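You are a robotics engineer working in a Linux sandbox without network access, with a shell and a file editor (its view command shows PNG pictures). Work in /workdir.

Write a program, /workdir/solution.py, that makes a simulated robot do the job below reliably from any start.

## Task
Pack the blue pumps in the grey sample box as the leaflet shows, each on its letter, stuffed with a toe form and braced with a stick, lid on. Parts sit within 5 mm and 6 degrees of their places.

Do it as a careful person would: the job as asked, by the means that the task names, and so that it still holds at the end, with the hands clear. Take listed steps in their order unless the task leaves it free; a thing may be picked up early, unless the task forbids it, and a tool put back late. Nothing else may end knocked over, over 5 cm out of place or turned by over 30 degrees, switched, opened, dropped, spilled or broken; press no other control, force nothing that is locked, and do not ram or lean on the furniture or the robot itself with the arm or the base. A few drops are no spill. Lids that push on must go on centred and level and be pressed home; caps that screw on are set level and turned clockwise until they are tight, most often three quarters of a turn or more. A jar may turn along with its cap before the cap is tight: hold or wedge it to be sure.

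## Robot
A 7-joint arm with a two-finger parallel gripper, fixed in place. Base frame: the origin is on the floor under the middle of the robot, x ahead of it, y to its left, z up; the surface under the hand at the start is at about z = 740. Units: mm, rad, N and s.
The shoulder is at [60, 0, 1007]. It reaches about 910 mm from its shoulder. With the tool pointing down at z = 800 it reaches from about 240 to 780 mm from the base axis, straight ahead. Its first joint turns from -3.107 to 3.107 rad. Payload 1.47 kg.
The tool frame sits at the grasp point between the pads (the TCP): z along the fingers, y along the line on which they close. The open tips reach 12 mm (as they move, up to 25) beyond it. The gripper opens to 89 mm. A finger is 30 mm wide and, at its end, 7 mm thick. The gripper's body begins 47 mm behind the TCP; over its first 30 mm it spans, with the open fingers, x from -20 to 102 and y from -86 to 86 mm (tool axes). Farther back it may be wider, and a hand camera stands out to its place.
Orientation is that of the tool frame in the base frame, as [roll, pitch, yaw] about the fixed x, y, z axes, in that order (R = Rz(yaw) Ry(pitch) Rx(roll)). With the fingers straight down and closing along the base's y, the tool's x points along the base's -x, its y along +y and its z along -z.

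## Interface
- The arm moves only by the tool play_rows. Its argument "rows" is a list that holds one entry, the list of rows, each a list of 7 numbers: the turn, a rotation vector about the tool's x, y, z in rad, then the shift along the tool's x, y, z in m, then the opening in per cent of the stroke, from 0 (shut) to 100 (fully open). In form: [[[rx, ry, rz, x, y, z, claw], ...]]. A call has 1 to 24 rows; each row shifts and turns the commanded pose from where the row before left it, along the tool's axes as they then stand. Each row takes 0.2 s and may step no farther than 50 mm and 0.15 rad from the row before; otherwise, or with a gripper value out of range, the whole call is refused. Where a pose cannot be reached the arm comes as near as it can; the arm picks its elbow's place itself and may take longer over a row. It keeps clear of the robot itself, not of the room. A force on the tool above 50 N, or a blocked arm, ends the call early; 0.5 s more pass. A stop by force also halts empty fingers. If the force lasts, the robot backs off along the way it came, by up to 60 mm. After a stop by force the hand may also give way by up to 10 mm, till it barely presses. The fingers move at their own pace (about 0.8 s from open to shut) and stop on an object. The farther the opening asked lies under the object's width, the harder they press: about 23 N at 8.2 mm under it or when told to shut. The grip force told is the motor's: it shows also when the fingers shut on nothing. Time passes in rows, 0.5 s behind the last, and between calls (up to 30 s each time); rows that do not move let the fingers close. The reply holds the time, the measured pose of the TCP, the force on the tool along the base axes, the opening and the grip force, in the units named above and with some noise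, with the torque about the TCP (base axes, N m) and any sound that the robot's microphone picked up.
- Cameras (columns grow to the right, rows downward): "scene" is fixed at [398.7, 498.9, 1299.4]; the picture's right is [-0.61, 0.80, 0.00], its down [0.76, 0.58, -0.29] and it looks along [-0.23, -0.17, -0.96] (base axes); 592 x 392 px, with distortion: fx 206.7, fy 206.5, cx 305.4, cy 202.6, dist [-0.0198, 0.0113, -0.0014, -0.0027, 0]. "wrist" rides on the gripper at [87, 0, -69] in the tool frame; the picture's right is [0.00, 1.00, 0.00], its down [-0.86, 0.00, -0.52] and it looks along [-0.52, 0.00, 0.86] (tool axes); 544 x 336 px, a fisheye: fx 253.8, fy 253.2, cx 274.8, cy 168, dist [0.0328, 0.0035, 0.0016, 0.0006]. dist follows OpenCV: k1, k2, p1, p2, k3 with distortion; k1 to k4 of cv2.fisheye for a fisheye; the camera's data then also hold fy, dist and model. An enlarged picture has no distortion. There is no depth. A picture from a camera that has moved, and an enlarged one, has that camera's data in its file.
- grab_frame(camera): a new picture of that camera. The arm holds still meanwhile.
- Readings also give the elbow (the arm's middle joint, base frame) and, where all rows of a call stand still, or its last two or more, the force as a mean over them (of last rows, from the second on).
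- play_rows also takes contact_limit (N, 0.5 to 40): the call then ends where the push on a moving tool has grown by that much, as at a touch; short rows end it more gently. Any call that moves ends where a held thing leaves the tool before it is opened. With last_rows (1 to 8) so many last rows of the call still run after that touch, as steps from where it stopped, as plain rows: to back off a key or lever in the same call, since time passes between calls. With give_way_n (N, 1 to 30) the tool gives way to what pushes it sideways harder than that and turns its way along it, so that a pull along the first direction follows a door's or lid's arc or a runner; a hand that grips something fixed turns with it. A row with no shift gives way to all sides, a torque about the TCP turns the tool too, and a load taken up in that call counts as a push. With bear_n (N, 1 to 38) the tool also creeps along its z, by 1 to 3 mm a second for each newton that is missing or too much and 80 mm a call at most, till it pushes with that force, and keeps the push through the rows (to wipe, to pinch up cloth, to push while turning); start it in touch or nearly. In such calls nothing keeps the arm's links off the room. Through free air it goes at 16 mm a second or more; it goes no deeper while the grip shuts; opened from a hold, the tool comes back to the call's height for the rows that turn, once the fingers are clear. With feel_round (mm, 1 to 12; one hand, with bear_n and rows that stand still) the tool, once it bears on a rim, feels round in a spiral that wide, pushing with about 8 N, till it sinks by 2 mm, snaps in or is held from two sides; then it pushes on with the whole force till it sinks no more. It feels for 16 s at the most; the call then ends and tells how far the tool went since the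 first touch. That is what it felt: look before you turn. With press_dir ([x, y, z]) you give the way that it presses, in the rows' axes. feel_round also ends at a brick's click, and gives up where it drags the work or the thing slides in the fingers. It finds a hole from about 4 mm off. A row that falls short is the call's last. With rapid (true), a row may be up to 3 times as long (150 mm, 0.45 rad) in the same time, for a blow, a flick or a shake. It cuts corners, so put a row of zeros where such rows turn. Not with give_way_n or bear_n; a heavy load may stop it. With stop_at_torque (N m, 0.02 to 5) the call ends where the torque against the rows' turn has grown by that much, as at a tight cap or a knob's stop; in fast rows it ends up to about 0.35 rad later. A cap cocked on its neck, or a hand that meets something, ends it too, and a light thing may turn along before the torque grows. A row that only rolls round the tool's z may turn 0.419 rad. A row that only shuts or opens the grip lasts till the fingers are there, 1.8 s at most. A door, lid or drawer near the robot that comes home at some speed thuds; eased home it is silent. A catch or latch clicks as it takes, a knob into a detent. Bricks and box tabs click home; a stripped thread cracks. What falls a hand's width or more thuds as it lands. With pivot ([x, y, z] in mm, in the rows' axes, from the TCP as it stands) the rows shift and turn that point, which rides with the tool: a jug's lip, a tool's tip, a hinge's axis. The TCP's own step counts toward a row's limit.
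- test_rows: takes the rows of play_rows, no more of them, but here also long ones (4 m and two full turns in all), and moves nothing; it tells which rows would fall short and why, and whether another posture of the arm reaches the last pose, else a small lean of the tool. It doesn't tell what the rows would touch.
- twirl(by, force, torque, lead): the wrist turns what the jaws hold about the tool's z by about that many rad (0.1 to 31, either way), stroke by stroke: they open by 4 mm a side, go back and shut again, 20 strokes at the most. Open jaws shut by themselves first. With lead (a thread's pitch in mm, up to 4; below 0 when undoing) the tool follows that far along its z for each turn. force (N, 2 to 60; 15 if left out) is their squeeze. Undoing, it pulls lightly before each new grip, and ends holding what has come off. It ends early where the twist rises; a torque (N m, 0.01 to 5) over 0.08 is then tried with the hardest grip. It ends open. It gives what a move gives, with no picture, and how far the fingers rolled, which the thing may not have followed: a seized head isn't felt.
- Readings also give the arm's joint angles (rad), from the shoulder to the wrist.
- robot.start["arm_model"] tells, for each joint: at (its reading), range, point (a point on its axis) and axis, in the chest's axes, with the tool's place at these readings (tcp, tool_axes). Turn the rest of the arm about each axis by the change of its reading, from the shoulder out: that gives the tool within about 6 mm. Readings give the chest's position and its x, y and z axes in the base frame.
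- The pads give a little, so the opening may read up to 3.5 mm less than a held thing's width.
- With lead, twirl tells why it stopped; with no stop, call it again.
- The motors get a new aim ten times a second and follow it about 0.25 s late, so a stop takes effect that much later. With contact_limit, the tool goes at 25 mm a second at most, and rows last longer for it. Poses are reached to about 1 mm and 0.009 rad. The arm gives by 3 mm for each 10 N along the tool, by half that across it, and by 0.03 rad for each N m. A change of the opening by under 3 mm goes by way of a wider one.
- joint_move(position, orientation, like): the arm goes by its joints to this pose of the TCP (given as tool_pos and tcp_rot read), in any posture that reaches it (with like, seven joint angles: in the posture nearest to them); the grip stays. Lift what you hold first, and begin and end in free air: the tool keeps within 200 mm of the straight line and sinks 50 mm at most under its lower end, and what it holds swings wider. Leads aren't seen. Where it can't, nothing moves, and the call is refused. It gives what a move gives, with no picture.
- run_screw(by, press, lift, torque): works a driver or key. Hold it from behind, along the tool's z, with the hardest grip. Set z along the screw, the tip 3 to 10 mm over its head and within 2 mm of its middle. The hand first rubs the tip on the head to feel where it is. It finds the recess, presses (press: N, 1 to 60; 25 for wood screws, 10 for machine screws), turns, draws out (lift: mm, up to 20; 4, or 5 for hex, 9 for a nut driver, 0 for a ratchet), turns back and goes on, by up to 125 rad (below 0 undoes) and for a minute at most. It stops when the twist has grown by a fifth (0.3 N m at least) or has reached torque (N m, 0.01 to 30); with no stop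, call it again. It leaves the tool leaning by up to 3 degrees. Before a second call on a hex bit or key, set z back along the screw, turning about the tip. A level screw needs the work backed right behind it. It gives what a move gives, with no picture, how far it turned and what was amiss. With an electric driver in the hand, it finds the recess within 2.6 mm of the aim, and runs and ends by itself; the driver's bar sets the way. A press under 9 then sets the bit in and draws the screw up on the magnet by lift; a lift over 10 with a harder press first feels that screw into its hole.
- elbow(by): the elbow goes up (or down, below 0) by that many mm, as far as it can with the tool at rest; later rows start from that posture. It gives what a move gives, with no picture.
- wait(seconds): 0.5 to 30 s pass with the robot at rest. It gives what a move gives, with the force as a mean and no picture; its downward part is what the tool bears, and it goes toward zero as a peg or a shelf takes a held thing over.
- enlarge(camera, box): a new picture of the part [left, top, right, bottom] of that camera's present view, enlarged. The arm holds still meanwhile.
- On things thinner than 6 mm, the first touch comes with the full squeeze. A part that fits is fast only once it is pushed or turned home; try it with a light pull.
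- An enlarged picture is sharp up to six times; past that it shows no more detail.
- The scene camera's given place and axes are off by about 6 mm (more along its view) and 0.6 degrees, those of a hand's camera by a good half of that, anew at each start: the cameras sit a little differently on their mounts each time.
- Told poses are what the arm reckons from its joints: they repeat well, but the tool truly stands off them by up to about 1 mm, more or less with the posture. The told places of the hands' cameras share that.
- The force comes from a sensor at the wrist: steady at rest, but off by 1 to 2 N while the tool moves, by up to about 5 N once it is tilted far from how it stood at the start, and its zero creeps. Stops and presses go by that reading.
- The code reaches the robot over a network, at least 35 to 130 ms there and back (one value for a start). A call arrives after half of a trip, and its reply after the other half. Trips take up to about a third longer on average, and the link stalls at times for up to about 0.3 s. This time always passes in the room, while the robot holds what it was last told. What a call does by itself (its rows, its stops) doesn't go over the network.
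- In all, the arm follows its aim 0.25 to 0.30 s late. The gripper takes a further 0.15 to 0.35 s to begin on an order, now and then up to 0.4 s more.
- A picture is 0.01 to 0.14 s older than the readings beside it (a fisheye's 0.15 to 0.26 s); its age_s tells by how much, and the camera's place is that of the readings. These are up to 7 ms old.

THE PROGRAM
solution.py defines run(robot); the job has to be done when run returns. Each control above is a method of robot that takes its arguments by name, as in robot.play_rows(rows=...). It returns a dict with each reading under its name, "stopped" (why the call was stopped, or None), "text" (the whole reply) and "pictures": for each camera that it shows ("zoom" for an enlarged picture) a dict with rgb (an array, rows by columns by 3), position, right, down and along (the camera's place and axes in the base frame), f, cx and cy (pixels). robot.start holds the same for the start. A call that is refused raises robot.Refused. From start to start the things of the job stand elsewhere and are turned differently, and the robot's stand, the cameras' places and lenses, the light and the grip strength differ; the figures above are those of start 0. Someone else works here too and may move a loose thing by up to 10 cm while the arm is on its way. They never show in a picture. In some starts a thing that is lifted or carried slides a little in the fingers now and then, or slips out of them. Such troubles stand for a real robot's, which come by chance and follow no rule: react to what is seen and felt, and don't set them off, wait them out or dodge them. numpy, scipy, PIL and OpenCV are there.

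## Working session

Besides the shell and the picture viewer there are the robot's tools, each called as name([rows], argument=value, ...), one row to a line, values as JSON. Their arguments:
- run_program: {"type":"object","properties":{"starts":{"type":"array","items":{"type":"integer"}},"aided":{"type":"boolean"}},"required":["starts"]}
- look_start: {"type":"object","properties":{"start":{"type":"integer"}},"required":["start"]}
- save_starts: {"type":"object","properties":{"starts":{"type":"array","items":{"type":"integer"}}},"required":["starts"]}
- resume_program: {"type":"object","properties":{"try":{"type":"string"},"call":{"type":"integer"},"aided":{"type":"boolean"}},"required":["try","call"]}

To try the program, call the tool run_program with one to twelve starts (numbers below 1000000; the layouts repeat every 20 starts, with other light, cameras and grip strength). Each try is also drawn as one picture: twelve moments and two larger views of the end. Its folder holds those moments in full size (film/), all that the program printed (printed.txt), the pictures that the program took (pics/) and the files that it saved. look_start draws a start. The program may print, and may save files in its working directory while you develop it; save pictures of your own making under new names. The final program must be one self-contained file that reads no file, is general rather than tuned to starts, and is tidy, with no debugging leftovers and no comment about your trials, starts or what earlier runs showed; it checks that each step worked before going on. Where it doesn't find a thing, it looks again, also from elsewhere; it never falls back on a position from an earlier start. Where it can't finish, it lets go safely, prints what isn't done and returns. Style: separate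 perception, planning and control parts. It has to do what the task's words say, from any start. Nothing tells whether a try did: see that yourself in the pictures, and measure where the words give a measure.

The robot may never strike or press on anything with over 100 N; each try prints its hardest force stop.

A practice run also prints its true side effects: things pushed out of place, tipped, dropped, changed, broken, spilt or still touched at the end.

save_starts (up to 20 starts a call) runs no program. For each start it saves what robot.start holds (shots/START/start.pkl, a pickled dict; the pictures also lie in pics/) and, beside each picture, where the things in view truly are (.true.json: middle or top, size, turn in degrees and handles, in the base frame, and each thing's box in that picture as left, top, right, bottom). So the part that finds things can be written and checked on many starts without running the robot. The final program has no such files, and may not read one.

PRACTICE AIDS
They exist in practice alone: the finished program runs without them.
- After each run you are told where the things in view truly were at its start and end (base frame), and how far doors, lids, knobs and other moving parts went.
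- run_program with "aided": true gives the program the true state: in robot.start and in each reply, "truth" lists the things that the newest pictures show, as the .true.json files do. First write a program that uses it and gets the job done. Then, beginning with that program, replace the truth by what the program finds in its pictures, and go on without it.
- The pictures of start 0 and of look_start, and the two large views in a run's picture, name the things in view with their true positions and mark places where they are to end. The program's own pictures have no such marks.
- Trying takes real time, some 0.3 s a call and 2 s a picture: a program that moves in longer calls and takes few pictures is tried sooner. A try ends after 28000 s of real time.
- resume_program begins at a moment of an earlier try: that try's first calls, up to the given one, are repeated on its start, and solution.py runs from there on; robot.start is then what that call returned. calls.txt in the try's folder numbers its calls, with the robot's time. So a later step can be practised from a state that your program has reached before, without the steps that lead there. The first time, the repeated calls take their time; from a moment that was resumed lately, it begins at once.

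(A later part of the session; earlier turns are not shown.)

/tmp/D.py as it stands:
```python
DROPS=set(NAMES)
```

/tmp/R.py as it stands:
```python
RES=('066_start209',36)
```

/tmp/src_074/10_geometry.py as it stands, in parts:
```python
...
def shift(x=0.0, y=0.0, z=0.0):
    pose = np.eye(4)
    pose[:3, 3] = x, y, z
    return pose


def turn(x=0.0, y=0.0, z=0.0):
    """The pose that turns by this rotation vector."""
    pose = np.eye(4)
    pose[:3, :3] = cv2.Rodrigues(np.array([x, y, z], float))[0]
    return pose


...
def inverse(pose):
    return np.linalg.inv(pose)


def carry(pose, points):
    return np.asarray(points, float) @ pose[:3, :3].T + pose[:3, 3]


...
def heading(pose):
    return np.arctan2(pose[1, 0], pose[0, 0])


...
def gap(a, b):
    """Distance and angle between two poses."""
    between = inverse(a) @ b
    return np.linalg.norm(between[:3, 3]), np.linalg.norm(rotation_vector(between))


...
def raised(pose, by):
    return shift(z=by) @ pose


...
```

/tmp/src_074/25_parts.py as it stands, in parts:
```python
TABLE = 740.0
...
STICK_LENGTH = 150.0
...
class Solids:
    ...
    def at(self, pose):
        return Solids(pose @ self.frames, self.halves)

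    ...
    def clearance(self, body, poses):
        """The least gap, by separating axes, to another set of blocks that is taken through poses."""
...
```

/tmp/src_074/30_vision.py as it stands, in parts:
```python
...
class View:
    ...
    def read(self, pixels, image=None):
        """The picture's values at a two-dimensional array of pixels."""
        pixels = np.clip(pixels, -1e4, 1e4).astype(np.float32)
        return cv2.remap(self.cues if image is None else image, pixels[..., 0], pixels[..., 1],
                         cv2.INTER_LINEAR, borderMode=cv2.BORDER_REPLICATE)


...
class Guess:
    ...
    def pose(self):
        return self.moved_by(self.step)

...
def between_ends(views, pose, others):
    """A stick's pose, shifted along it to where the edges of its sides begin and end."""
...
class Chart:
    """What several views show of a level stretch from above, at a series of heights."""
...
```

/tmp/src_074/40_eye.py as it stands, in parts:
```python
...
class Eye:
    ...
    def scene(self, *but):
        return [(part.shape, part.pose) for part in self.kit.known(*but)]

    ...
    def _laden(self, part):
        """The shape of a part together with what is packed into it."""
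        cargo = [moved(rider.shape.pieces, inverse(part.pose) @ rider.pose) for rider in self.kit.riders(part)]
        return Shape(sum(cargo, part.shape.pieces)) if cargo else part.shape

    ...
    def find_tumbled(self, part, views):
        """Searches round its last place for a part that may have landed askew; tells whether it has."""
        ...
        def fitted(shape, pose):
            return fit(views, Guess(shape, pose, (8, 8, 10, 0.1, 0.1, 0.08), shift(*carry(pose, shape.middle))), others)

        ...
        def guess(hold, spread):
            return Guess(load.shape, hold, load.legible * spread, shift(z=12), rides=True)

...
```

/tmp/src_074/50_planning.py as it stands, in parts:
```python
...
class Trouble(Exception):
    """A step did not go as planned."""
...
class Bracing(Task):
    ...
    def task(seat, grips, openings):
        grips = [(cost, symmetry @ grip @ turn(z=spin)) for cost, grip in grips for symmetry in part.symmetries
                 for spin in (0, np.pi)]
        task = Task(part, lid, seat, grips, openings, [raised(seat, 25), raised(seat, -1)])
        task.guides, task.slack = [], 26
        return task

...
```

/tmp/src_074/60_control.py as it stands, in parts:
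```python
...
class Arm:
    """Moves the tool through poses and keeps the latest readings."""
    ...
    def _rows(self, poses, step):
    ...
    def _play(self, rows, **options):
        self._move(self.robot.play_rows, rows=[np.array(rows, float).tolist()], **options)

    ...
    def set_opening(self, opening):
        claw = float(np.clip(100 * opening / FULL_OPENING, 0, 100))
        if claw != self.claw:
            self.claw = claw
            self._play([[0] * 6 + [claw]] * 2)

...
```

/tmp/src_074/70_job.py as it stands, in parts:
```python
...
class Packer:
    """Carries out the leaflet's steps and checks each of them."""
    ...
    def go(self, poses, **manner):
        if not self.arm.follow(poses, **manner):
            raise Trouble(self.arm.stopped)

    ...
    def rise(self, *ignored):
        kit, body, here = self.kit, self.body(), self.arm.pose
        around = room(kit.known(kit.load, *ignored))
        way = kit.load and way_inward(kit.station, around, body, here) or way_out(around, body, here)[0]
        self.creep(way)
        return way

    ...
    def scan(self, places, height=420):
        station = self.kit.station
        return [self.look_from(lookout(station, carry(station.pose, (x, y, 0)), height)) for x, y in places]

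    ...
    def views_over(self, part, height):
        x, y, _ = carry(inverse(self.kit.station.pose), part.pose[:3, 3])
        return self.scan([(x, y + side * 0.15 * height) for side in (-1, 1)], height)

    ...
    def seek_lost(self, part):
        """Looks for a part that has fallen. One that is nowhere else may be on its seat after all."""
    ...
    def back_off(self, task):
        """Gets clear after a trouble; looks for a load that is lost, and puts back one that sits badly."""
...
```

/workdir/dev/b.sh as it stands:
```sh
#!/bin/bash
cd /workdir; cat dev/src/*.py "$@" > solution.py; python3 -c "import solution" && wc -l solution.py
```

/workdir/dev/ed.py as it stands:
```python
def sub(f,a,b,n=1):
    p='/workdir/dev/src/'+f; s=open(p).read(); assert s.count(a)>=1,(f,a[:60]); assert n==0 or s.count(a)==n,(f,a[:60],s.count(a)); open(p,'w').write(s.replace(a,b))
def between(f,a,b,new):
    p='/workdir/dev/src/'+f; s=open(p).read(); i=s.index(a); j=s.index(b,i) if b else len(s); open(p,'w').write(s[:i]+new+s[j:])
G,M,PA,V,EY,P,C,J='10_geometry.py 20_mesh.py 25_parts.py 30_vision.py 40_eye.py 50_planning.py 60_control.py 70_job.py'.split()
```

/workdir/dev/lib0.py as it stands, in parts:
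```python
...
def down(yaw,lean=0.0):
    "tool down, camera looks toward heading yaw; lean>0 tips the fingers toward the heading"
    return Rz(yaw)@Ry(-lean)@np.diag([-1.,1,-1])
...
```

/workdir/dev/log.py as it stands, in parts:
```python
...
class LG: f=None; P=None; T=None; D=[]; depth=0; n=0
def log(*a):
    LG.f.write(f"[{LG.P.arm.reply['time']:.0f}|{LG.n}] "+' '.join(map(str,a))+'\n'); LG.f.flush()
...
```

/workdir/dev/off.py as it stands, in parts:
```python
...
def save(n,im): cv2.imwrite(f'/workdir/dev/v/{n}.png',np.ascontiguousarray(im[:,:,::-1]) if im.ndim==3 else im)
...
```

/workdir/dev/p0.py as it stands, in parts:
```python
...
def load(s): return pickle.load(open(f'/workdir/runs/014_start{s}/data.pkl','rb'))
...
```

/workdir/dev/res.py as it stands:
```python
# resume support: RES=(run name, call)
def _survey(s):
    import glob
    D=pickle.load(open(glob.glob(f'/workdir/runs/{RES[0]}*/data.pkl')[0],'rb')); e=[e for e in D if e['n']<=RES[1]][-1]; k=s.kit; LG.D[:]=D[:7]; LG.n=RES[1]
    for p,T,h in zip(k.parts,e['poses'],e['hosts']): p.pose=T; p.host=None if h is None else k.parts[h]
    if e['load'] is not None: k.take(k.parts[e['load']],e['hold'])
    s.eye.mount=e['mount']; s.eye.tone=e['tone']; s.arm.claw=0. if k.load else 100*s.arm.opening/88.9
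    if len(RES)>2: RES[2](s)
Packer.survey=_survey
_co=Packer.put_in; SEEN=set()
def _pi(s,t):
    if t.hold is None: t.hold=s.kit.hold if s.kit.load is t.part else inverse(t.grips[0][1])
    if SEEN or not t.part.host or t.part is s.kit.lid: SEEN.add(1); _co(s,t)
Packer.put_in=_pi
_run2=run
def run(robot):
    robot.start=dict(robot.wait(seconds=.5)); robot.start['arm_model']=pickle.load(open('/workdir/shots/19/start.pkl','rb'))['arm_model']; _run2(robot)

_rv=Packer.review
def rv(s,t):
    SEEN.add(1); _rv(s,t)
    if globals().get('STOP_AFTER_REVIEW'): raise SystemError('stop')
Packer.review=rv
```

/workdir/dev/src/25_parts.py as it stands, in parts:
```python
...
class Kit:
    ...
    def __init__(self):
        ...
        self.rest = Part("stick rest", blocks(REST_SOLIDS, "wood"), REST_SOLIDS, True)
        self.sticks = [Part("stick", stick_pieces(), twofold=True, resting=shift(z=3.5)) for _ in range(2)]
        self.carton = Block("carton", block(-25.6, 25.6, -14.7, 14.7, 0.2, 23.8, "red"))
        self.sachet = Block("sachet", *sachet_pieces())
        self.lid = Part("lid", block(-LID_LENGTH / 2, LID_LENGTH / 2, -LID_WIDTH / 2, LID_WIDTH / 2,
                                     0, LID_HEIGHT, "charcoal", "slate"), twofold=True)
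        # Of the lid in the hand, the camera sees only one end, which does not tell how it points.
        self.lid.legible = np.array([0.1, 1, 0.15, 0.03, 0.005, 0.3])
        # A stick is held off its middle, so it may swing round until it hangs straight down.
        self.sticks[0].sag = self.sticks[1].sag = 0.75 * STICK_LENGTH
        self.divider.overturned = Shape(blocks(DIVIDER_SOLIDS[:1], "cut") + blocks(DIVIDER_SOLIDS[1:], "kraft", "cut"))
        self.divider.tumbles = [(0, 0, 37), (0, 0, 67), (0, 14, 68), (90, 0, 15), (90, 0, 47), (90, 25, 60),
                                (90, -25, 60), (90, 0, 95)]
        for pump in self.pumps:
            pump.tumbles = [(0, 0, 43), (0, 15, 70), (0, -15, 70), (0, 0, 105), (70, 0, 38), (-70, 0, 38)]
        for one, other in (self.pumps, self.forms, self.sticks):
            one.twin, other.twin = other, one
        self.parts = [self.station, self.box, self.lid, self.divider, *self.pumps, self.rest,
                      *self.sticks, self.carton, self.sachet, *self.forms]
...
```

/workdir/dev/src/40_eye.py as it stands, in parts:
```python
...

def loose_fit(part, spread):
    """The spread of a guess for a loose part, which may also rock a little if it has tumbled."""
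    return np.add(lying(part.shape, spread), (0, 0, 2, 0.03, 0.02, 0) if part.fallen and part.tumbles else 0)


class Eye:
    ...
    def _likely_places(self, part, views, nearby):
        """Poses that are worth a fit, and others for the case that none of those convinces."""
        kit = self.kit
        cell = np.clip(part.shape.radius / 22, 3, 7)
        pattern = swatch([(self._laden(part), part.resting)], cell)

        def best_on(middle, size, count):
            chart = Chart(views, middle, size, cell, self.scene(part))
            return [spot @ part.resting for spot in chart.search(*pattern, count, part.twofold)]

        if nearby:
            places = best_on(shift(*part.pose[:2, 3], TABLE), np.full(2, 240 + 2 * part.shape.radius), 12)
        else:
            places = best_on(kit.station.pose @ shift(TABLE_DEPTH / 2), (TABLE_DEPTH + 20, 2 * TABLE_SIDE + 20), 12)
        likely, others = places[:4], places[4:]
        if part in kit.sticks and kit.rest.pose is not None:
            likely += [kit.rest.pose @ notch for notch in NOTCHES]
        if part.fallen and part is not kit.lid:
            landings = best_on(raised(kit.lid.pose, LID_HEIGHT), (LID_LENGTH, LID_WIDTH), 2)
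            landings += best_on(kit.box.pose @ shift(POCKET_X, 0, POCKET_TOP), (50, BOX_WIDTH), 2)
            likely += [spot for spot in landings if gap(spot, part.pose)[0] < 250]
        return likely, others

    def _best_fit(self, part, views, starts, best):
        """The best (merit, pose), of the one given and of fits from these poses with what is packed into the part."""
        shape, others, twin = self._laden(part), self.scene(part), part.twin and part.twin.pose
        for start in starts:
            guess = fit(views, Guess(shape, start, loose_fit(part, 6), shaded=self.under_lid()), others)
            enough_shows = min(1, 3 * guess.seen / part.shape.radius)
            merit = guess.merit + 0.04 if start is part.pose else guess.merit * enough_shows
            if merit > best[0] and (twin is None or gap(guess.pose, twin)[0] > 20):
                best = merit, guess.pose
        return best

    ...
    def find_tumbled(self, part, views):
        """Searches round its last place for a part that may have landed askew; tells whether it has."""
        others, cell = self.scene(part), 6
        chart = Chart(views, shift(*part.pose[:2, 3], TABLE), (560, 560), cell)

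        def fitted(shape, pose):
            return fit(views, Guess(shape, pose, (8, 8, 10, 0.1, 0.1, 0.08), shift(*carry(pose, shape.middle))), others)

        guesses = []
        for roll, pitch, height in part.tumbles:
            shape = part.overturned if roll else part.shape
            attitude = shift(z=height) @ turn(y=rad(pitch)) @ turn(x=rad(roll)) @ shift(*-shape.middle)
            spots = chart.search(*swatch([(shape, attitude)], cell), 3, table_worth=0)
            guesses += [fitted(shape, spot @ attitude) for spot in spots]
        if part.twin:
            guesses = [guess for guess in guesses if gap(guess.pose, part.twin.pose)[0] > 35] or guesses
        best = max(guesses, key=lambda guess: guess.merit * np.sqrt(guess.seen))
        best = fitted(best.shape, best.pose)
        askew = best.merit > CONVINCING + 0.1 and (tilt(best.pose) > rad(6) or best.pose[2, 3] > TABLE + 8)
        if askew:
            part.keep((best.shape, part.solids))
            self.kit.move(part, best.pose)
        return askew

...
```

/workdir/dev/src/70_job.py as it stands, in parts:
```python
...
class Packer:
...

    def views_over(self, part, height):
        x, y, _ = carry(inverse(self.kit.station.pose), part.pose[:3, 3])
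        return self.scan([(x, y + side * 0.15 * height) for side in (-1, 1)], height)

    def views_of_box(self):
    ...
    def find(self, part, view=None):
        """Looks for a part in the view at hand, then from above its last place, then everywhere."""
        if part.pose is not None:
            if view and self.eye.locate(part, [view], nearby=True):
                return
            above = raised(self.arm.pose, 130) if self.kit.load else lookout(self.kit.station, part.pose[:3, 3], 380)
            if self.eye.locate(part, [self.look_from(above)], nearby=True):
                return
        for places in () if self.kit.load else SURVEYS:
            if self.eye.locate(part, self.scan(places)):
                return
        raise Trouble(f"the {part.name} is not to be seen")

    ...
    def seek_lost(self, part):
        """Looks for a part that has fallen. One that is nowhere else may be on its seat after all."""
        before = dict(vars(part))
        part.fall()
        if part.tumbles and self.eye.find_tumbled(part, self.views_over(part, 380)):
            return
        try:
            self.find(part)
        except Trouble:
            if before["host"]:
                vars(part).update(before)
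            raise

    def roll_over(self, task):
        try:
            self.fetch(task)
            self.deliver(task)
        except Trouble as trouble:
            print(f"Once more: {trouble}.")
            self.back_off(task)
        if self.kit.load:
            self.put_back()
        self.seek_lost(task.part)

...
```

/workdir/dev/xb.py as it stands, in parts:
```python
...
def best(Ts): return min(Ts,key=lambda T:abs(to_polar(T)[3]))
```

```bash
cd /workdir; cat > dev/drop.py <<'E'
# ---- dev only: let go of loads on purpose to practise the recoveries
import random
DROP=globals().get('DROP') or {}
class DR: fuse=None; done=set(); rng=None
_cl=Packer.close_on
def cl(s,t,h):
    _cl(s,t,h); DR.fuse=None
    if DR.rng is None: DR.rng=random.Random(int(s.arm.robot.start['pictures']['wrist']['rgb'].sum()) if s.arm.robot.start.get('pictures') else int(s.arm.reply['time']*100)); DR.done=set()
    if t.part not in DR.done:
        DR.done.add(t.part); a,b=DR.rng.random(),DR.rng.random()
        if a<DROP.get(t.part.name,0): DR.fuse=1.3+SPAN*b**1.3
Packer.close_on=cl
SPAN=10
_ss=Packer.sight_seat
def ss(s,t,v): DR.fuse=None; return _ss(s,t,v)
Packer.sight_seat=ss
_fo2=Arm.follow
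def fo2(s,poses,step=48.0,**o):
    if DR.fuse is not None and LG.P.kit.load:
        rows=s._rows(poses,step)
        if len(rows)*.22<DR.fuse: DR.fuse-=len(rows)*.22+.5*(DR.fuse>len(rows)*.22+.6)
        else:
            j=int(DR.fuse/.22); DR.fuse=None; op=min(100,100*(s.opening+8)/88.9)
            rows=rows[:j]+[list(r[:6])+[op] for r in (rows[j:j+3]+[[0]*7]*3)[:3]]
            for part in np.array_split(rows,len(rows)//24+1): s._play(part)
            s._play([[0]*6+[s.claw]]*3); s.stopped='DROPPED '+LG.P.kit.load.name; return False
    return _fo2(s,poses,step,**o)
Arm.follow=fo2
_run3=run
def run(robot):
    DR.rng=None; DR.fuse=None; _run3(robot)
E
echo "DROP={'divider':.4,'left pump':.4,'right pump':.5,'toe form':.6,'stick':.6,'carton':.5,'sachet':.5}" > /tmp/D.py
dev/b.sh dev/log.py /tmp/D.py dev/drop.py
cat > dev/d.sh <<'E'
#!/bin/bash
for d in /workdir/runs/$1_*; do echo "== $(basename $d) $(grep -c DROPPED $d/log.txt) $(tail -1 $d/log.txt)"; grep -E -B1 "PRINT.*DROPPED" $d/log.txt | grep -v '^--' | sed -E 's/PRINT Once more: DROPPED//; s/SLIDE [a-z ]+\[[^]]*\] at//' | awk '{printf "%s ",$0} NR%2==0{print ""}' | sed -E 's/ +/ /g' | cut -c1-110;  grep -E "PRINT|CRASH" $d/log.txt | grep -v DROPPED | sed -E 's/PRINT //; s/Once more: //; s/; the comm.*//' | cut -c1-90 | uniq -f1 -c | sed -E 's/^ +/   x/' | head -${2:-8}; done
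E
chmod +x dev/d.sh
```

```text
2589 solution.py
```

run_program(starts=[250,251,252,253,254,255,256,259], aided=true)

```text
start 250: the program ran to its end; ended at 577 s after 318 calls; force stops 0; side effects: none; picture: runs/075_start250/film.png
truly, at the start (base frame, mm): sample box middle [361.0, 354.0, 787.0], turned -46.0 degrees; sample box lid middle [152.0, 554.0, 756.0], turned 49.0 degrees; box divider middle [268.0, 236.0, 775.0], turned -44.0 degrees; left blue pump middle [553.0, 109.0, 781.0], turned -135.0 degrees; pulp toe form middle [561.0, 221.0, 755.0], turned -127.0 degrees; shoe stick middle [640.0, 240.0, 759.0], turned -140.0 degrees; right blue pump middle [481.0, 52.0, 781.0], turned -134.0 degrees; pulp toe form middle [632.0, 145.0, 755.0], turned -135.0 degrees; shoe stick middle [673.0, 267.0, 759.0], turned -140.0 degrees; drying sachet middle [747.0, 150.0, 748.0], turned -30.0 degrees; heel tip carton middle [299.0, 707.0, 752.0], turned -166.0 degrees; leaflet middle [510.0, 510.0, 963.0], turned -45.0 degrees
truly, at the end (base frame, mm): sample box middle [375.0, 370.0, 787.0], turned -45.0 degrees; sample box lid middle [152.0, 554.0, 756.0], turned 49.0 degrees; box divider middle [359.0, 387.0, 777.0], turned -45.0 degrees; left blue pump middle [389.0, 416.0, 783.0], turned -134.0 degrees; pulp toe form middle [429.0, 378.0, 763.0], turned -134.0 degrees; shoe stick middle [640.0, 240.0, 759.0], turned -140.0 degrees; right blue pump middle [324.0, 350.0, 783.0], turned 46.0 degrees; pulp toe form middle [461.0, 327.0, 816.0], turned 111.0 degrees; shoe stick middle [673.0, 267.0, 759.0], turned -140.0 degrees; drying sachet middle [747.0, 150.0, 748.0], turned -30.0 degrees; heel tip carton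 middle [299.0, 707.0, 752.0], turned -166.0 degrees; stick rest middle [656.0, 253.0, 750.0], turned -50.0 degrees; leaflet middle [510.0, 510.0, 963.0], turned -45.0 degrees; flannel middle [742.0, -97.0, 757.0], its own corners [[656.0, -161.0, 742.0], [757.0, -135.0, 742.0], [834.0, -45.0, 741.0], [714.0, -35.0, 741.0]], 23% lying open

start 251: the program ran to its end; ended at 1082 s after 518 calls; force stops 0; side effects: none; picture: runs/075_start251/film.png
truly, at the start (base frame, mm): sample box middle [414.0, 93.0, 787.0], turned -97.0 degrees; sample box lid middle [402.0, 425.0, 756.0], turned -8.0 degrees; box divider middle [250.0, 100.0, 775.0], turned -88.0 degrees; left blue pump middle [368.0, -214.0, 781.0], turned -180.0 degrees; pulp toe form middle [530.0, -140.0, 755.0], turned 175.0 degrees; shoe stick middle [612.0, -207.0, 759.0], turned -174.0 degrees; right blue pump middle [263.0, -227.0, 781.0], turned 179.0 degrees; pulp toe form middle [452.0, -176.0, 755.0], turned -165.0 degrees; shoe stick middle [654.0, -202.0, 759.0], turned -174.0 degrees; drying sachet middle [531.0, -266.0, 748.0], turned -125.0 degrees; heel tip carton middle [651.0, 378.0, 752.0], turned -166.0 degrees; leaflet middle [622.0, 100.0, 963.0], turned -90.0 degrees
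truly, at the end (base frame, mm): sample box middle [416.0, 108.0, 787.0], turned -100.0 degrees; sample box lid middle [414.0, 109.0, 820.0], turned -100.0 degrees; leaflet middle [622.0, 100.0, 963.0], turned -90.0 degrees; stick rest middle [633.0, -205.0, 750.0], turned -84.0 degrees
truly, parts that move: pink shoebox right inner wall turns from 90 (shut) to 0 (open) degrees: 0 at the start, 0 to 0 on the way, 0 at the end

start 252: the program ran to its end; ended at 579 s after 234 calls; force stops 0; side effects: none; picture: runs/075_start252/film.png
truly, at the start (base frame, mm): sample box middle [370.0, 357.0, 787.0], turned -41.0 degrees; sample box lid middle [126.0, 592.0, 756.0], turned 48.0 degrees; box divider middle [247.0, 264.0, 775.0], turned -46.0 degrees; left blue pump middle [553.0, 109.0, 781.0], turned -135.0 degrees; pulp toe form middle [572.0, 232.0, 755.0], turned -134.0 degrees; shoe stick middle [716.0, 201.0, 759.0], turned -128.0 degrees; right blue pump middle [478.0, 37.0, 781.0], turned -134.0 degrees; pulp toe form middle [632.0, 156.0, 755.0], turned -143.0 degrees; shoe stick middle [742.0, 235.0, 759.0], turned -128.0 degrees; drying sachet middle [694.0, 99.0, 748.0], turned -46.0 degrees; heel tip carton middle [332.0, 695.0, 752.0], turned -147.0 degrees; flannel middle [742.0, -97.0, 757.0], its own corners [[656.0, -161.0, 742.0], [757.0, -135.0, 742.0], [834.0, -45.0, 741.0], [714.0, -35.0, 741.0]], 23% lying open
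truly, at the end (base frame, mm): sample box middle [370.0, 356.0, 787.0], turned -41.0 degrees; sample box lid middle [126.0, 592.0, 756.0], turned 48.0 degrees; box divider middle [353.0, 372.0, 777.0], turned -41.0 degrees; left blue pump middle [379.0, 403.0, 783.0], turned -131.0 degrees; pulp toe form middle [277.0, 369.0, 763.0], turned 50.0 degrees; shoe stick middle [716.0, 201.0, 759.0], turned -128.0 degrees; right blue pump middle [319.0, 333.0, 783.0], turned 50.0 degrees; pulp toe form middle [422.0, 368.0, 763.0], turned -131.0 degrees; shoe stick middle [742.0, 200.0, 759.0], turned -127.0 degrees; drying sachet middle [694.0, 99.0, 748.0], turned -46.0 degrees; heel tip carton middle [332.0, 695.0, 752.0], turned -147.0 degrees; stick rest middle [729.0, 218.0, 750.0], turned -38.0 degrees; leaflet middle [510.0, 510.0, 963.0], turned -45.0 degrees; flannel middle [742.0, -97.0, 757.0], its own corners [[656.0, -161.0, 742.0], [757.0, -135.0, 742.0], [834.0, -45.0, 741.0], [714.0, -35.0, 741.0]], 23% lying open

start 253: the program ran to its end; ended at 828 s after 356 calls; force stops 0; side effects: none; picture: runs/075_start253/film.png
truly, at the start (base frame, mm): sample box middle [364.0, 359.0, 787.0], turned -49.0 degrees; sample box lid middle [120.0, 587.0, 756.0], turned 37.0 degrees; box divider middle [208.0, 290.0, 775.0], turned -43.0 degrees; left blue pump middle [553.0, 109.0, 781.0], turned -135.0 degrees; pulp toe form middle [559.0, 227.0, 755.0], turned -135.0 degrees; shoe stick middle [641.0, 233.0, 759.0], turned -137.0 degrees; right blue pump middle [469.0, 29.0, 781.0], turned -134.0 degrees; pulp toe form middle [635.0, 147.0, 755.0], turned -136.0 degrees; shoe stick middle [672.0, 262.0, 759.0], turned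 -137.0 degrees; drying sachet middle [695.0, 94.0, 748.0], turned -52.0 degrees; heel tip carton middle [321.0, 718.0, 752.0], turned -126.0 degrees; leaflet middle [510.0, 510.0, 963.0], turned -45.0 degrees; stick rest middle [656.0, 247.0, 750.0], turned -47.0 degrees
truly, at the end (base frame, mm): sample box middle [360.0, 359.0, 787.0], turned -49.0 degrees; sample box lid middle [120.0, 587.0, 756.0], turned 37.0 degrees; box divider middle [346.0, 377.0, 777.0], turned -49.0 degrees; left blue pump middle [376.0, 404.0, 783.0], turned -139.0 degrees; pulp toe form middle [413.0, 364.0, 763.0], turned -139.0 degrees; shoe stick middle [354.0, 432.0, 781.0], turned -138.0 degrees; right blue pump middle [307.0, 345.0, 783.0], turned 41.0 degrees; pulp toe form middle [272.0, 386.0, 763.0], turned 41.0 degrees; shoe stick middle [665.0, 219.0, 763.0], turned -137.0 degrees; drying sachet middle [695.0, 94.0, 748.0], turned -52.0 degrees; heel tip carton middle [321.0, 718.0, 752.0], turned -126.0 degrees; stick rest middle [656.0, 247.0, 750.0], turned -47.0 degrees; leaflet middle [510.0, 510.0, 963.0], turned -45.0 degrees; flannel middle [742.0, -97.0, 757.0], its own corners [[656.0, -161.0, 742.0], [757.0, -135.0, 742.0], [834.0, -45.0, 741.0], [714.0, -35.0, 741.0]], 23% lying open

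start 254: the program ran to its end; ended at 589 s after 264 calls; force stops 0; side effects: none; picture: runs/075_start254/film.png
truly, at the start (base frame, mm): sample box middle [348.0, 372.0, 787.0], turned -44.0 degrees; sample box lid middle [129.0, 587.0, 756.0], turned 47.0 degrees; box divider middle [247.0, 273.0, 775.0], turned -45.0 degrees; left blue pump middle [553.0, 109.0, 781.0], turned -135.0 degrees; pulp toe form middle [542.0, 247.0, 755.0], turned -123.0 degrees; shoe stick middle [679.0, 234.0, 759.0], turned -144.0 degrees; right blue pump middle [475.0, 43.0, 781.0], turned -135.0 degrees; pulp toe form middle [612.0, 173.0, 755.0], turned -140.0 degrees; shoe stick middle [713.0, 258.0, 759.0], turned -144.0 degrees; drying sachet middle [682.0, 114.0, 748.0], turned -47.0 degrees; heel tip carton middle [287.0, 743.0, 752.0], turned -118.0 degrees; size label middle [-211.0, 709.0, 815.0], turned -45.0 degrees
truly, at the end (base frame, mm): sample box middle [315.0, 345.0, 787.0], turned -43.0 degrees; sample box lid middle [129.0, 587.0, 756.0], turned 47.0 degrees; box divider middle [299.0, 360.0, 777.0], turned -43.0 degrees; left blue pump middle [327.0, 391.0, 783.0], turned -133.0 degrees; pulp toe form middle [541.0, 246.0, 755.0], turned -124.0 degrees; shoe stick middle [679.0, 234.0, 759.0], turned -144.0 degrees; right blue pump middle [262.0, 324.0, 783.0], turned 47.0 degrees; pulp toe form middle [531.0, 303.0, 749.0], turned 120.0 degrees; shoe stick middle [713.0, 258.0, 759.0], turned -144.0 degrees; drying sachet middle [682.0, 114.0, 748.0], turned -47.0 degrees; heel tip carton middle [287.0, 743.0, 752.0], turned -118.0 degrees; size label middle [-211.0, 709.0, 815.0], turned -45.0 degrees; label feeder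 middle [-185.0, 735.0, 777.0], turned -45.0 degrees

start 255: the program ran to its end; ended at 877 s after 439 calls; force stops 0; side effects: none; picture: runs/075_start255/film.png
truly, at the start (base frame, mm): sample box middle [364.0, 357.0, 787.0], turned -44.0 degrees; sample box lid middle [146.0, 537.0, 756.0], turned 44.0 degrees; box divider middle [257.0, 251.0, 775.0], turned -48.0 degrees; left blue pump middle [550.0, 111.0, 781.0], turned -135.0 degrees; pulp toe form middle [560.0, 251.0, 755.0], turned -147.0 degrees; shoe stick middle [665.0, 263.0, 759.0], turned -142.0 degrees; right blue pump middle [473.0, 41.0, 781.0], turned -132.0 degrees; pulp toe form middle [638.0, 147.0, 755.0], turned -131.0 degrees; shoe stick middle [698.0, 289.0, 759.0], turned -142.0 degrees; drying sachet middle [713.0, 116.0, 748.0], turned -27.0 degrees; heel tip carton middle [297.0, 696.0, 752.0], turned -123.0 degrees; leaflet middle [510.0, 510.0, 963.0], turned -45.0 degrees
truly, at the end (base frame, mm): sample box middle [361.0, 360.0, 787.0], turned -44.0 degrees; sample box lid middle [361.0, 362.0, 820.0], turned -44.0 degrees; leaflet middle [510.0, 510.0, 963.0], turned -45.0 degrees; stick rest middle [682.0, 276.0, 750.0], turned -52.0 degrees
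truly, parts that move: pink shoebox right inner wall turns from 90 (shut) to 0 (open) degrees: 0 at the start, 0 to 0 on the way, 0 at the end; pink shoebox right wall top turns from 90 (shut) to 0 (open) degrees: 0 at the start, 0 to 0 on the way, 0 at the end

start 256: the program ran to its end; ended at 738 s after 314 calls; force stops 0; side effects: bp stick0 is still touched; picture: runs/075_start256/film.png
truly, at the start (base frame, mm): sample box middle [505.0, 15.0, 787.0], turned -90.0 degrees; sample box lid middle [486.0, 314.0, 756.0], turned -6.0 degrees; box divider middle [361.0, 6.0, 775.0], turned -89.0 degrees; left blue pump middle [468.0, -314.0, 781.0], turned -180.0 degrees; pulp toe form middle [575.0, -245.0, 755.0], turned -170.0 degrees; shoe stick middle [666.0, -283.0, 759.0], turned 161.0 degrees; right blue pump middle [379.0, -314.0, 781.0], turned -180.0 degrees; pulp toe form middle [562.0, -329.0, 755.0], turned -180.0 degrees; shoe stick middle [706.0, -297.0, 759.0], turned 161.0 degrees; drying sachet middle [550.0, -403.0, 748.0], turned -69.0 degrees; heel tip carton middle [744.0, 319.0, 752.0], turned 160.0 degrees; leaflet middle [722.0, 0.0, 963.0], turned -90.0 degrees
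truly, at the end (base frame, mm): sample box middle [505.0, 15.0, 787.0], turned -90.0 degrees; sample box lid middle [486.0, 314.0, 756.0], turned -6.0 degrees; box divider middle [506.0, 38.0, 777.0], turned -89.0 degrees; left blue pump middle [546.0, 39.0, 783.0], turned -179.0 degrees; pulp toe form middle [548.0, -16.0, 763.0], turned -179.0 degrees; shoe stick middle [607.0, -309.0, 775.0], turned 159.0 degrees; right blue pump middle [454.0, 38.0, 783.0], turned 1.0 degrees; pulp toe form middle [453.0, 93.0, 763.0], turned 1.0 degrees; shoe stick middle [670.0, -288.0, 759.0], turned 171.0 degrees; drying sachet middle [550.0, -403.0, 748.0], turned -69.0 degrees; stick rest middle [649.0, -284.0, 750.0], turned -99.0 degrees; flannel middle [456.0, -593.0, 757.0], its own corners [[350.0, -578.0, 742.0], [440.0, -631.0, 742.0], [558.0, -621.0, 741.0], [480.0, -529.0, 741.0]], 23% lying open; leaflet middle [722.0, 0.0, 963.0], turned -90.0 degrees

start 259: the program ran to its end; ended at 704 s after 388 calls; force stops 0; side effects: none; picture: runs/075_start259/film.png
truly, at the start (base frame, mm): sample box middle [523.0, -2.0, 787.0], turned -94.0 degrees; sample box lid middle [495.0, 344.0, 756.0], turned -1.0 degrees; box divider middle [355.0, -35.0, 775.0], turned -90.0 degrees; left blue pump middle [473.0, -320.0, 781.0], turned 178.0 degrees; pulp toe form middle [561.0, -253.0, 755.0], turned 178.0 degrees; shoe stick middle [625.0, -357.0, 759.0], turned 179.0 degrees; right blue pump middle [360.0, -305.0, 781.0], turned -179.0 degrees; pulp toe form middle [558.0, -356.0, 755.0], turned -176.0 degrees; shoe stick middle [667.0, -358.0, 759.0], turned 179.0 degrees; drying sachet middle [556.0, -425.0, 748.0], turned -90.0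 degrees; heel tip carton middle [710.0, 298.0, 752.0], turned -154.0 degrees; leaflet middle [722.0, 0.0, 963.0], turned -90.0 degrees; stick rest middle [645.0, -357.0, 750.0], turned -91.0 degrees
truly, at the end (base frame, mm): sample box middle [523.0, -2.0, 787.0], turned -94.0 degrees; sample box lid middle [495.0, 344.0, 756.0], turned -1.0 degrees; box divider middle [525.0, 20.0, 777.0], turned -94.0 degrees; left blue pump middle [566.0, 19.0, 783.0], turned 176.0 degrees; pulp toe form middle [563.0, -36.0, 763.0], turned 176.0 degrees; shoe stick middle [625.0, -357.0, 759.0], turned 179.0 degrees; right blue pump middle [474.0, 24.0, 783.0], turned -4.0 degrees; shoe stick middle [667.0, -358.0, 759.0], turned 179.0 degrees; drying sachet middle [556.0, -425.0, 748.0], turned -90.0 degrees; heel tip carton middle [710.0, 298.0, 752.0], turned -154.0 degrees; size label middle [352.0, 650.0, 815.0], turned -90.0 degrees; label feeder middle [389.0, 650.0, 777.0], turned -90.0 degrees
```

```bash
cd /workdir; dev/d.sh 075
```

```text
== 075_start250 3 [577|318] END cpu 84
[59|31] [171. 11. 67.] tilt 14 [60|32] divider. 
[236|137] STOP row 2: the held thing left the tool; the comman F [0.1 0.1 0. ] w 0.0 [237|138] right pump. 
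[447|247] [260. -96. 76.] tilt 31 [448|248] toe form. 
   x1 [86|49] the divider is not in the box.
   x1 [104|60] stopped in row 6: the held thing left the tool
   x1 [138|81] the divider sits badly.
   x1 [148|88] the box is not where it was.
   x2 [318|182] the toe form does not sit well in the fingers.
   x1 [482|273] the toe form is not to be seen.
   x5 [495|282] the toe form cannot be gripped where it lies.
   x1 [577|318] Not done: the toe form is not packed. Still out of the box: lid, stick, stick, c
== 075_start251 4 [1082|518] END cpu 86
[109|54] MOVED box divider [ 2. 14. 0.] tilt 0 [111|55] left pump. 
[367|182] [ 291. -298. 15.] tilt 0 [369|183] toe form. 
[542|261] [ 374. -326. 4.] tilt 8 [543|262] stick. 
[756|359] [370. 339. 12.] tilt 0 [758|360] carton. 
   x1 [138|72] the box is not where it was.
   x1 [424|209] the toe form does not go in.
   x1 [924|442] the stick sits badly.
   x1 [1013|483] the lid does not go in.
== 075_start252 2 [579|234] END cpu 186
[57|28] [65. 10. 35.] tilt 0 [59|29] divider. 
[333|168] [ 370. -384. 19.] tilt 9 [334|169] stick. 
   x6 [379|184] the stick cannot be gripped where it lies.
   x1 [579|234] Not done: the stick is not packed. Still out of the box: lid, stick, stick, cart
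== 075_start253 7 [828|356] END cpu 228
[65|33] [54. 57. 35.] tilt 0 [67|34] divider. 
[148|80] [ 152. -216. 75.] tilt 23 [149|81] left pump. 
[222|121] [ 127. -300. 41.] tilt 0 [224|122] right pump. 
[304|165] [ 257. -219. 15.] tilt 0 [306|166] toe form. 
[383|207] [ 260. -262. 15.] tilt 0 [385|208] toe form. 
[462|248] [ 318. -289. 19.] tilt 9 [464|249] stick. 
[594|295] [ 326. -291. 23.] tilt 9 [595|296] stick. 
   x2 [512|262] the stick cannot be gripped where it lies.
   x1 [669|320] stopped in row 11: the held thing left the tool
   x1 [717|333] the stick cannot be gripped where it lies.
   x1 [740|337] the stick is not where it was.
   x2 [785|347] the stick cannot be gripped where it lies.
   x1 [828|356] Not done: the stick is not packed. Still out of the box: lid, stick, carton, sac
== 075_start254 1 [589|264] END cpu 184
[253|125] [ 258. -210. 15.] tilt 0 [254|126] toe form. 
   x1 [151|77] the right pump does not sit well in the fingers.
   x1 [182|90] the right pump is not where it was.
   x3 [320|150] the toe form cannot be gripped where it lies.
   x1 [466|190] the toe form is not where it was.
   x2 [546|237] the toe form is not to be seen.
   x1 [589|264] Not done: the toe form is not packed. Still out of the box: lid, stick, stick, c
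== 075_start255 2 [877|439] END cpu 75
[146|76] [ 73. -302. 41.] tilt 0 [148|77] right pump. 
[543|279] [ 279. -307. 4.] tilt 104 [543|279] stick. 
   x1 [172|94] the right pump is not under the hand.
   x1 [176|98] the right pump is not where it was.
   x1 [238|131] the toe form does not sit well in the fingers.
   x1 [254|142] the toe form is not where it was.
   x2 [405|216] the toe form does not go in.
== 075_start256 4 [738|314] END cpu 94
[58|29] [56. 9. 35.] tilt 0 [60|30] divider. 
[190|99] [ 101. -305. 41.] tilt 0 [192|100] right pump. 
[325|168] [ 267. -302. 15.] tilt 0 [327|169] toe form. 
[414|209] [ 342. -307. 18.] tilt 11 [416|210] stick. 
   x1 [78|41] the divider is not where it was.
   x1 [128|67] the left pump is not where it was.
   x1 [444|218] the stick is not where it was.
   x1 [492|229] the stick cannot be gripped where it lies.
   x2 [532|243] the stick does not sit well in the fingers.
   x1 [686|296] the stick does not go in.
   x1 [736|313] the fingers have not closed on the stick.
   x1 [736|313] Not done: the stick is not packed. Still out of the box: lid, stick, stick, cart
== 075_start259 3 [704|388] END cpu 118
[164|88] [ 146. -295. 41.] tilt 0 [165|89] left pump. 
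[353|192] [ 261. -246. 15.] tilt 0 [355|193] toe form. 
[439|235] [ 235. -201. 12.] tilt 128 [441|236] toe form. 
   x1 [49|25] the divider is not under the hand.
   x2 [52|28] the divider is not where it was.
   x1 [84|44] stopped in row 6: the held thing left the tool
   x1 [272|148] stopped in row 14: the held thing left the tool
   x1 [477|263] the toe form is not to be seen.
   x1 [506|272] the toe form cannot be gripped where it lies.
   x4 [562|303] the toe form is not to be seen.
   x1 [704|388] Not done: the toe form is not packed. Still out of the box: lid, stick, stick, c
```

```bash
cd /workdir; awk -F'[][|]' '$2>=250 && $2<475' runs/075_start254/log.txt | cut -c1-140 | head -40; echo; awk -F'[][|]' '$2>=330 && $2<385' runs/075_start252/log.txt | cut -c1-140; python3 - <<'E'
import pickle,numpy as np
from PIL import Image
def pick(run,t):
    D=pickle.load(open(f'/workdir/runs/{run}/data.pkl','rb')); return [e for e in D if e['n']>t][0]['pic']['rgb']
ims=[pick('075_start254',126),pick('075_start259',236),pick('075_start250',248),pick('075_start252',169),pick('075_start253',296),pick('075_start256',210)]
Image.fromarray(np.vstack([np.hstack(ims[:3]),np.hstack(ims[3:])])).save('/tmp/a.png')
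E
```

```text
[253|125]   SLIDE toe form [-43.5 -24.2 137.3] at [ 258. -210.   15.] tilt 0
[254|126] PRINT Once more: DROPPED toe form.
[261|130]   #31 locat toe form FAIL m0.32 n80 c0.90 (27.6,14.0,6.5,115.6|t0/152) 
[268|133]   q [ 28  -3  51 117   5  34  -4] r 578
[276|140]   #34 locat toe form OK m0.45 n79 c0.87 (-2.8,-8.0,6.5,167.2|t0/152) 
[276|140] FETCH toe form
[312|143]   q [ 30  -3  49 117   4  34  -2] r 578
[320|150]   #37 locat box OK m0.52 n686 c0.65 (-1.2,-0.5,0.0,-0.1|t0/0) 
[320|150]   #37 locat lid OK m0.80 n326 c0.83 (-1.5,0.2,0.0,0.1|t0/0) 
[320|150]   #37 locat stick rest OK m0.79 n231 c0.87 (1.8,1.7,0.0,-0.4|t0/0) 
[320|150]   #37 locat stick OK m0.88 n116 c0.85 (1.9,0.5,0.0,-0.4|t0/9) 
[320|150]   #37 locat stick OK m0.86 n74 c0.84 (1.9,-0.1,0.0,-0.4|t0/9) 
[320|150]   #37 locat carton OK m0.76 n64 c0.68 (1.2,1.1,0.0,0.4|t0/0) 
[320|150]   #37 locat sachet OK m0.67 n74 c0.53 (0.3,-2.8,0.0,0.5|t0/0) 
[320|150]   #37 locat toe form OK m0.45 n79 c0.86 (-2.8,-8.0,6.5,166.9|t0/152) 
[320|150]   #37 locat toe form OK m0.70 n121 c0.83 (-2.7,-0.2,0.5,-0.4|t0/0) 
[320|150] PRINT Once more: the toe form cannot be gripped where it lies.
[320|150] FETCH toe form
[355|151]   short 4.5 0.006 q [ 30  -3  50 117   4  34  -3]
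[357|153]   q [ 30  -3  50 116   3  35  -2] r 578
[365|160]   #40 locat box OK m0.52 n692 c0.65 (-1.5,-0.6,0.0,-0.1|t0/0) 
[365|160]   #40 locat lid OK m0.82 n326 c0.84 (-1.4,0.3,0.0,0.1|t0/0) 
[365|160]   #40 locat stick rest OK m0.80 n235 c0.88 (1.8,1.6,0.0,-0.4|t0/0) 
[365|160]   #40 locat stick OK m0.89 n116 c0.87 (1.7,0.5,0.0,-0.4|t0/9) 
[365|160]   #40 locat stick OK m0.86 n79 c0.87 (1.8,-0.1,0.0,-0.5|t0/9) 
[365|160]   #40 locat carton OK m0.76 n64 c0.67 (1.2,0.9,0.0,0.3|t0/0) 
[365|160]   #40 locat sachet OK m0.67 n74 c0.53 (0.3,-2.7,0.0,0.5|t0/0) 
[365|160]   #40 locat toe form OK m0.44 n79 c0.88 (-2.7,-8.0,6.5,167.2|t0/152) 
[365|160]   #40 locat toe form OK m0.69 n123 c0.85 (-2.9,-1.0,0.5,-1.0|t0/0) 
[365|160] PRINT Once more: the toe form cannot be gripped where it lies.
[365|160] FETCH toe form
[401|163]   q [ 29  -3  50 117   5  34  -3] r 578
[409|170]   #43 locat box OK m0.52 n696 c0.65 (-1.4,-0.5,0.0,-0.1|t0/0) 
[409|170]   #43 locat lid OK m0.81 n325 c0.82 (-1.4,0.1,0.0,0.1|t0/0) 
[409|170]   #43 locat stick rest OK m0.80 n234 c0.87 (1.7,1.6,0.0,-0.5|t0/0) 
[409|170]   #43 locat stick OK m0.87 n113 c0.86 (1.6,0.5,0.0,-0.4|t0/9) 
[409|170]   #43 locat stick OK m0.83 n95 c0.87 (1.7,0.0,0.0,-0.4|t0/9) 
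[409|170]   #43 locat carton OK m0.77 n63 c0.64 (1.1,0.9,0.0,0.3|t0/0) 
[409|170]   #43 locat sachet OK m0.68 n74 c0.53 (0.4,-2.6,0.0,0.5|t0/0) 
[409|170]   #43 locat toe form OK m0.44 n80 c0.87 (-2.8,-7.8,6.5,167.6|t0/152) 

[333|168]   SLIDE stick [ 0.4  0.5 45.6] at [ 370. -384.   19.] tilt 9
[334|169] PRINT Once more: DROPPED stick.
[344|174]   #45 locat stick OK m0.78 n33 c0.95 (-3.3,-3.4,-15.5,-0.6|t0/9) 
[344|174] FETCH stick
[371|177]   q [ 33  -3  46 117   4  34  -3] r 576
[379|184]   #48 locat box OK m0.53 n692 c0.62 (-1.4,-1.1,0.0,0.0|t0/0) 
[379|184]   #48 locat lid OK m0.80 n353 c0.87 (-3.1,-0.2,0.0,-0.5|t0/0) 
[379|184]   #48 locat stick rest OK m0.78 n269 c0.92 (1.8,2.6,0.0,0.2|t0/0) 
[379|184]   #48 locat stick OK m0.84 n64 c0.94 (-4.2,-2.9,-15.5,-0.5|t0/9) 
[379|184]   #48 locat stick OK m0.85 n104 c0.95 (1.7,1.4,0.0,0.2|t0/9) 
[379|184]   #48 locat carton OK m0.75 n37 c0.66 (-0.6,2.4,0.0,0.6|t0/0) 
[379|184]   #48 locat sachet OK m0.66 n72 c0.64 (1.7,-2.7,0.0,2.4|t0/0) 
[379|184] PRINT Once more: the stick cannot be gripped where it lies.
[379|184] FETCH stick
```

View /tmp/a.png

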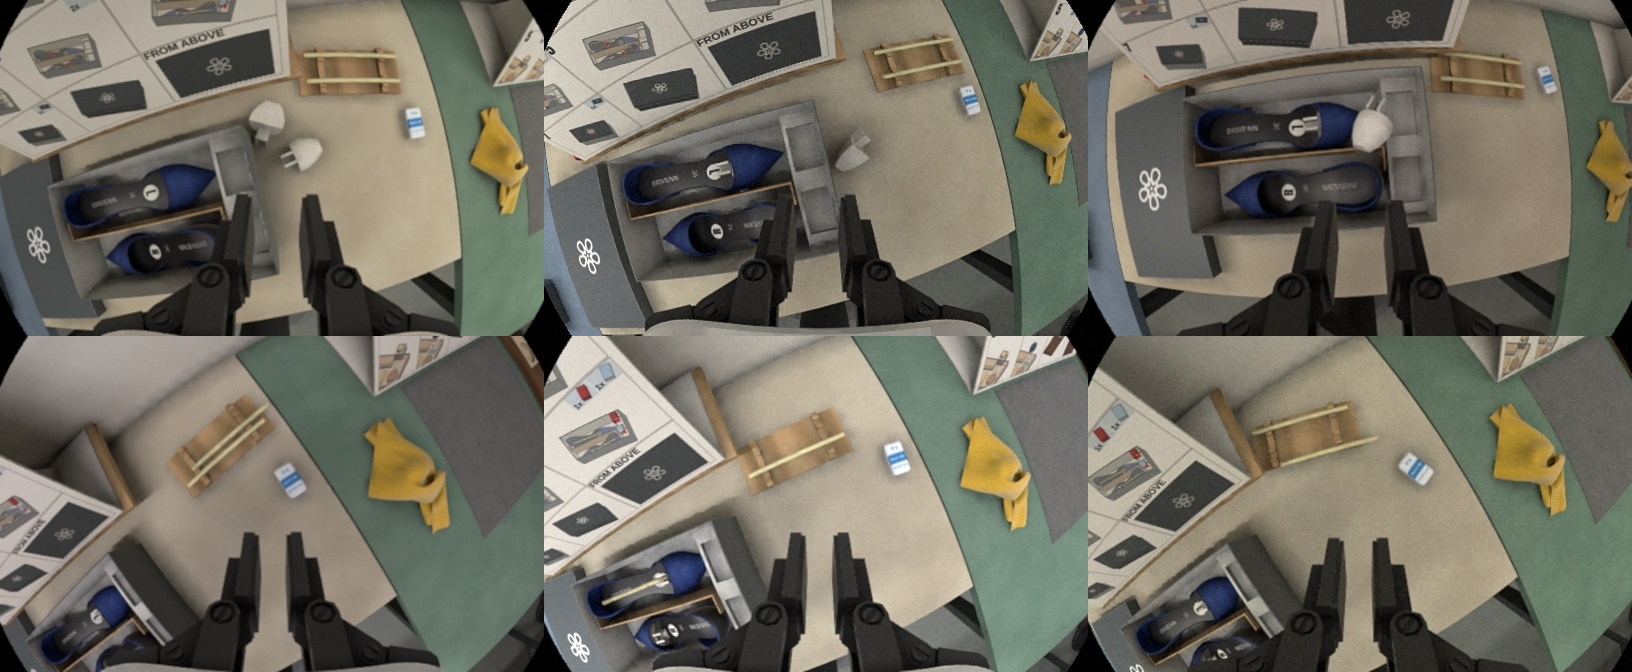

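```bash
cd /workdir; python3 - <<'E'
exec(open('dev/ed.py').read())
sub(PA,'''        # A stick is held off its middle, so it may swing round until it hangs straight down.
        self.sticks[0].sag = self.sticks[1].sag = 0.75 * STICK_LENGTH
''','''        for stick in self.sticks:
            # It is held off its middle, so it may swing round until it hangs straight down.
            stick.sag = 0.75 * STICK_LENGTH
            stick.tumbles = [(0, 0, 5), (0, 0, 20), (0, 9, 17), (0, -9, 17)]
''')
between(EY,"        others, cell = self.scene(part), 6\n","        def fitted",'''        others, cell = self.scene(part), grain(part.shape)
        chart = Chart(views, shift(*part.pose[:2, 3], TABLE), np.full(2, 95 * cell), cell)

''')
sub(EY,"        cell = np.clip(part.shape.radius / 22, 3, 7)\n","        cell = grain(part.shape)\n")
sub(EY,'''def loose_fit(''','''def grain(shape):
    """The size of the cells in which to search for a shape."""
    return np.clip(shape.radius / 22, 3, 7)


def loose_fit(''')
sub(EY,'''        best = fitted(best.shape, best.pose)
''','''        best = fitted(best.shape, between_ends(views, best.pose, others) if part in self.kit.sticks else best.pose)
''')
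sub(EY,'''        if part.twin:
            guesses = [guess for guess in guesses if gap(guess.pose, part.twin.pose)[0] > 35] or guesses
''','''        guesses = [guess for guess in guesses if self._has_room(part, guess.pose)] or guesses
''')
sub(EY,'''        shape, others, twin = self._laden(part), self.scene(part), part.twin and part.twin.pose
''','''        shape, others = self._laden(part), self.scene(part)
''')
sub(EY,'''            if merit > best[0] and (twin is None or gap(guess.pose, twin)[0] > 20):
''','''            if merit > best[0] and self._has_room(part, guess.pose):
''')
sub(EY,'''    def _best_fit(''','''    def _has_room(self, part, pose):
        """Whether a pose is neither the place of the part's twin nor, for a stick, in the wood of its rest."""
        rest, twin = self.kit.rest, part.twin and part.twin.pose
        if part not in self.kit.sticks:
            return twin is None or gap(pose, twin)[0] > 20
        in_rest = rest.pose is not None and rest.solids.at(rest.pose).clearance(part.solids, [pose]) < -4
        ends = None if twin is None else carry(inverse(twin) @ pose, [(-60, 0, 0), (60, 0, 0)])
        return not in_rest and (twin is None or np.abs(ends[:, 1]).max() > 6 or abs(ends[:, 0].mean()) > 110)

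    def _best_fit(''')
sub(J,'''    def views_over(self, part, height):
        x, y, _ = carry(inverse(self.kit.station.pose), part.pose[:3, 3])
        return self.scan([(x, y + side * 0.15 * height) for side in (-1, 1)], height)
''','''    def views_over(self, part, height, sides=((0, -1), (0, 1))):
        x, y, _ = carry(inverse(self.kit.station.pose), part.pose[:3, 3])
        return self.scan((np.clip(x, 150, 250), np.clip(y, -330, 330)) + 0.15 * height * np.array(sides), height)
''')
sub(J,'''                return
            above = raised(''','''                return
            if part.fallen and part.tumbles and not self.kit.load:
                if self.eye.find_tumbled(part, self.views_over(part, 340, ((0, -1), (-2, 0), (0, 1)))):
                    return
            above = raised(''')
sub(J,'''        if part.tumbles and self.eye.find_tumbled(part, self.views_over(part, 380)):
            return
        try:''','''        try:''')
sub(J,'''                print(f"Once more: {trouble}.")
        raise Trouble(f"the {task.part.name} is not packed")''','''                print(f"Once more: {trouble}.")
        with contextlib.suppress(Trouble):
            self.back_off(task)
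        raise Trouble(f"the {task.part.name} is not packed")''')
E
cat > /tmp/H.py <<'E'
def lost(kind):
    def hook(s):
        k=s.kit; p=k.load or [p for p in getattr(k,kind) if not p.host][0]; k.load=None
        p.pose=shift(*s.arm.pose[:3,3])@turn(z=heading(p.pose)); s.arm.claw=0; s.arm.set_opening(23); s.rise(p)
        with contextlib.suppress(Trouble): s.seek_lost(p)
    return hook
_pi2=Packer.put_in
def pi2(s,t):
    if t.part.name==STOP_AT: raise SystemError('stop')
    _pi2(s,t)
Packer.put_in=pi2
_mr=Packer.make_room
def mr(s,t):
    if t.part.name=='lid': raise SystemError('stop')
    return _mr(s,t)
Packer.make_room=mr
STOP_AT='carton'
E
cat > dev/go.sh <<'E'
#!/bin/bash
# dev/go.sh RUN CALL KIND [extra python]
cd /workdir; echo "RES=('$1',$2,lost('$3')); $4" > /tmp/R.py; dev/b.sh dev/log.py dev/res.py /tmp/H.py /tmp/R.py
E
cat > dev/l.sh <<'E'
#!/bin/bash
d=$(ls -d /workdir/runs/[0-9]* | tail -1); echo $d; grep -vE "^ |^System|^$|  q \[|CRASH| track |short" $d/log.txt | sed -E 's/PRINT Once more:/>>/; s/  +/ /g; s/; the comm.*//' | cut -c1-${2:-120} | head -${1:-40}
E
chmod +x dev/go.sh dev/l.sh; dev/go.sh 075_start252 169 sticks
```

```text
2616 solution.py
```

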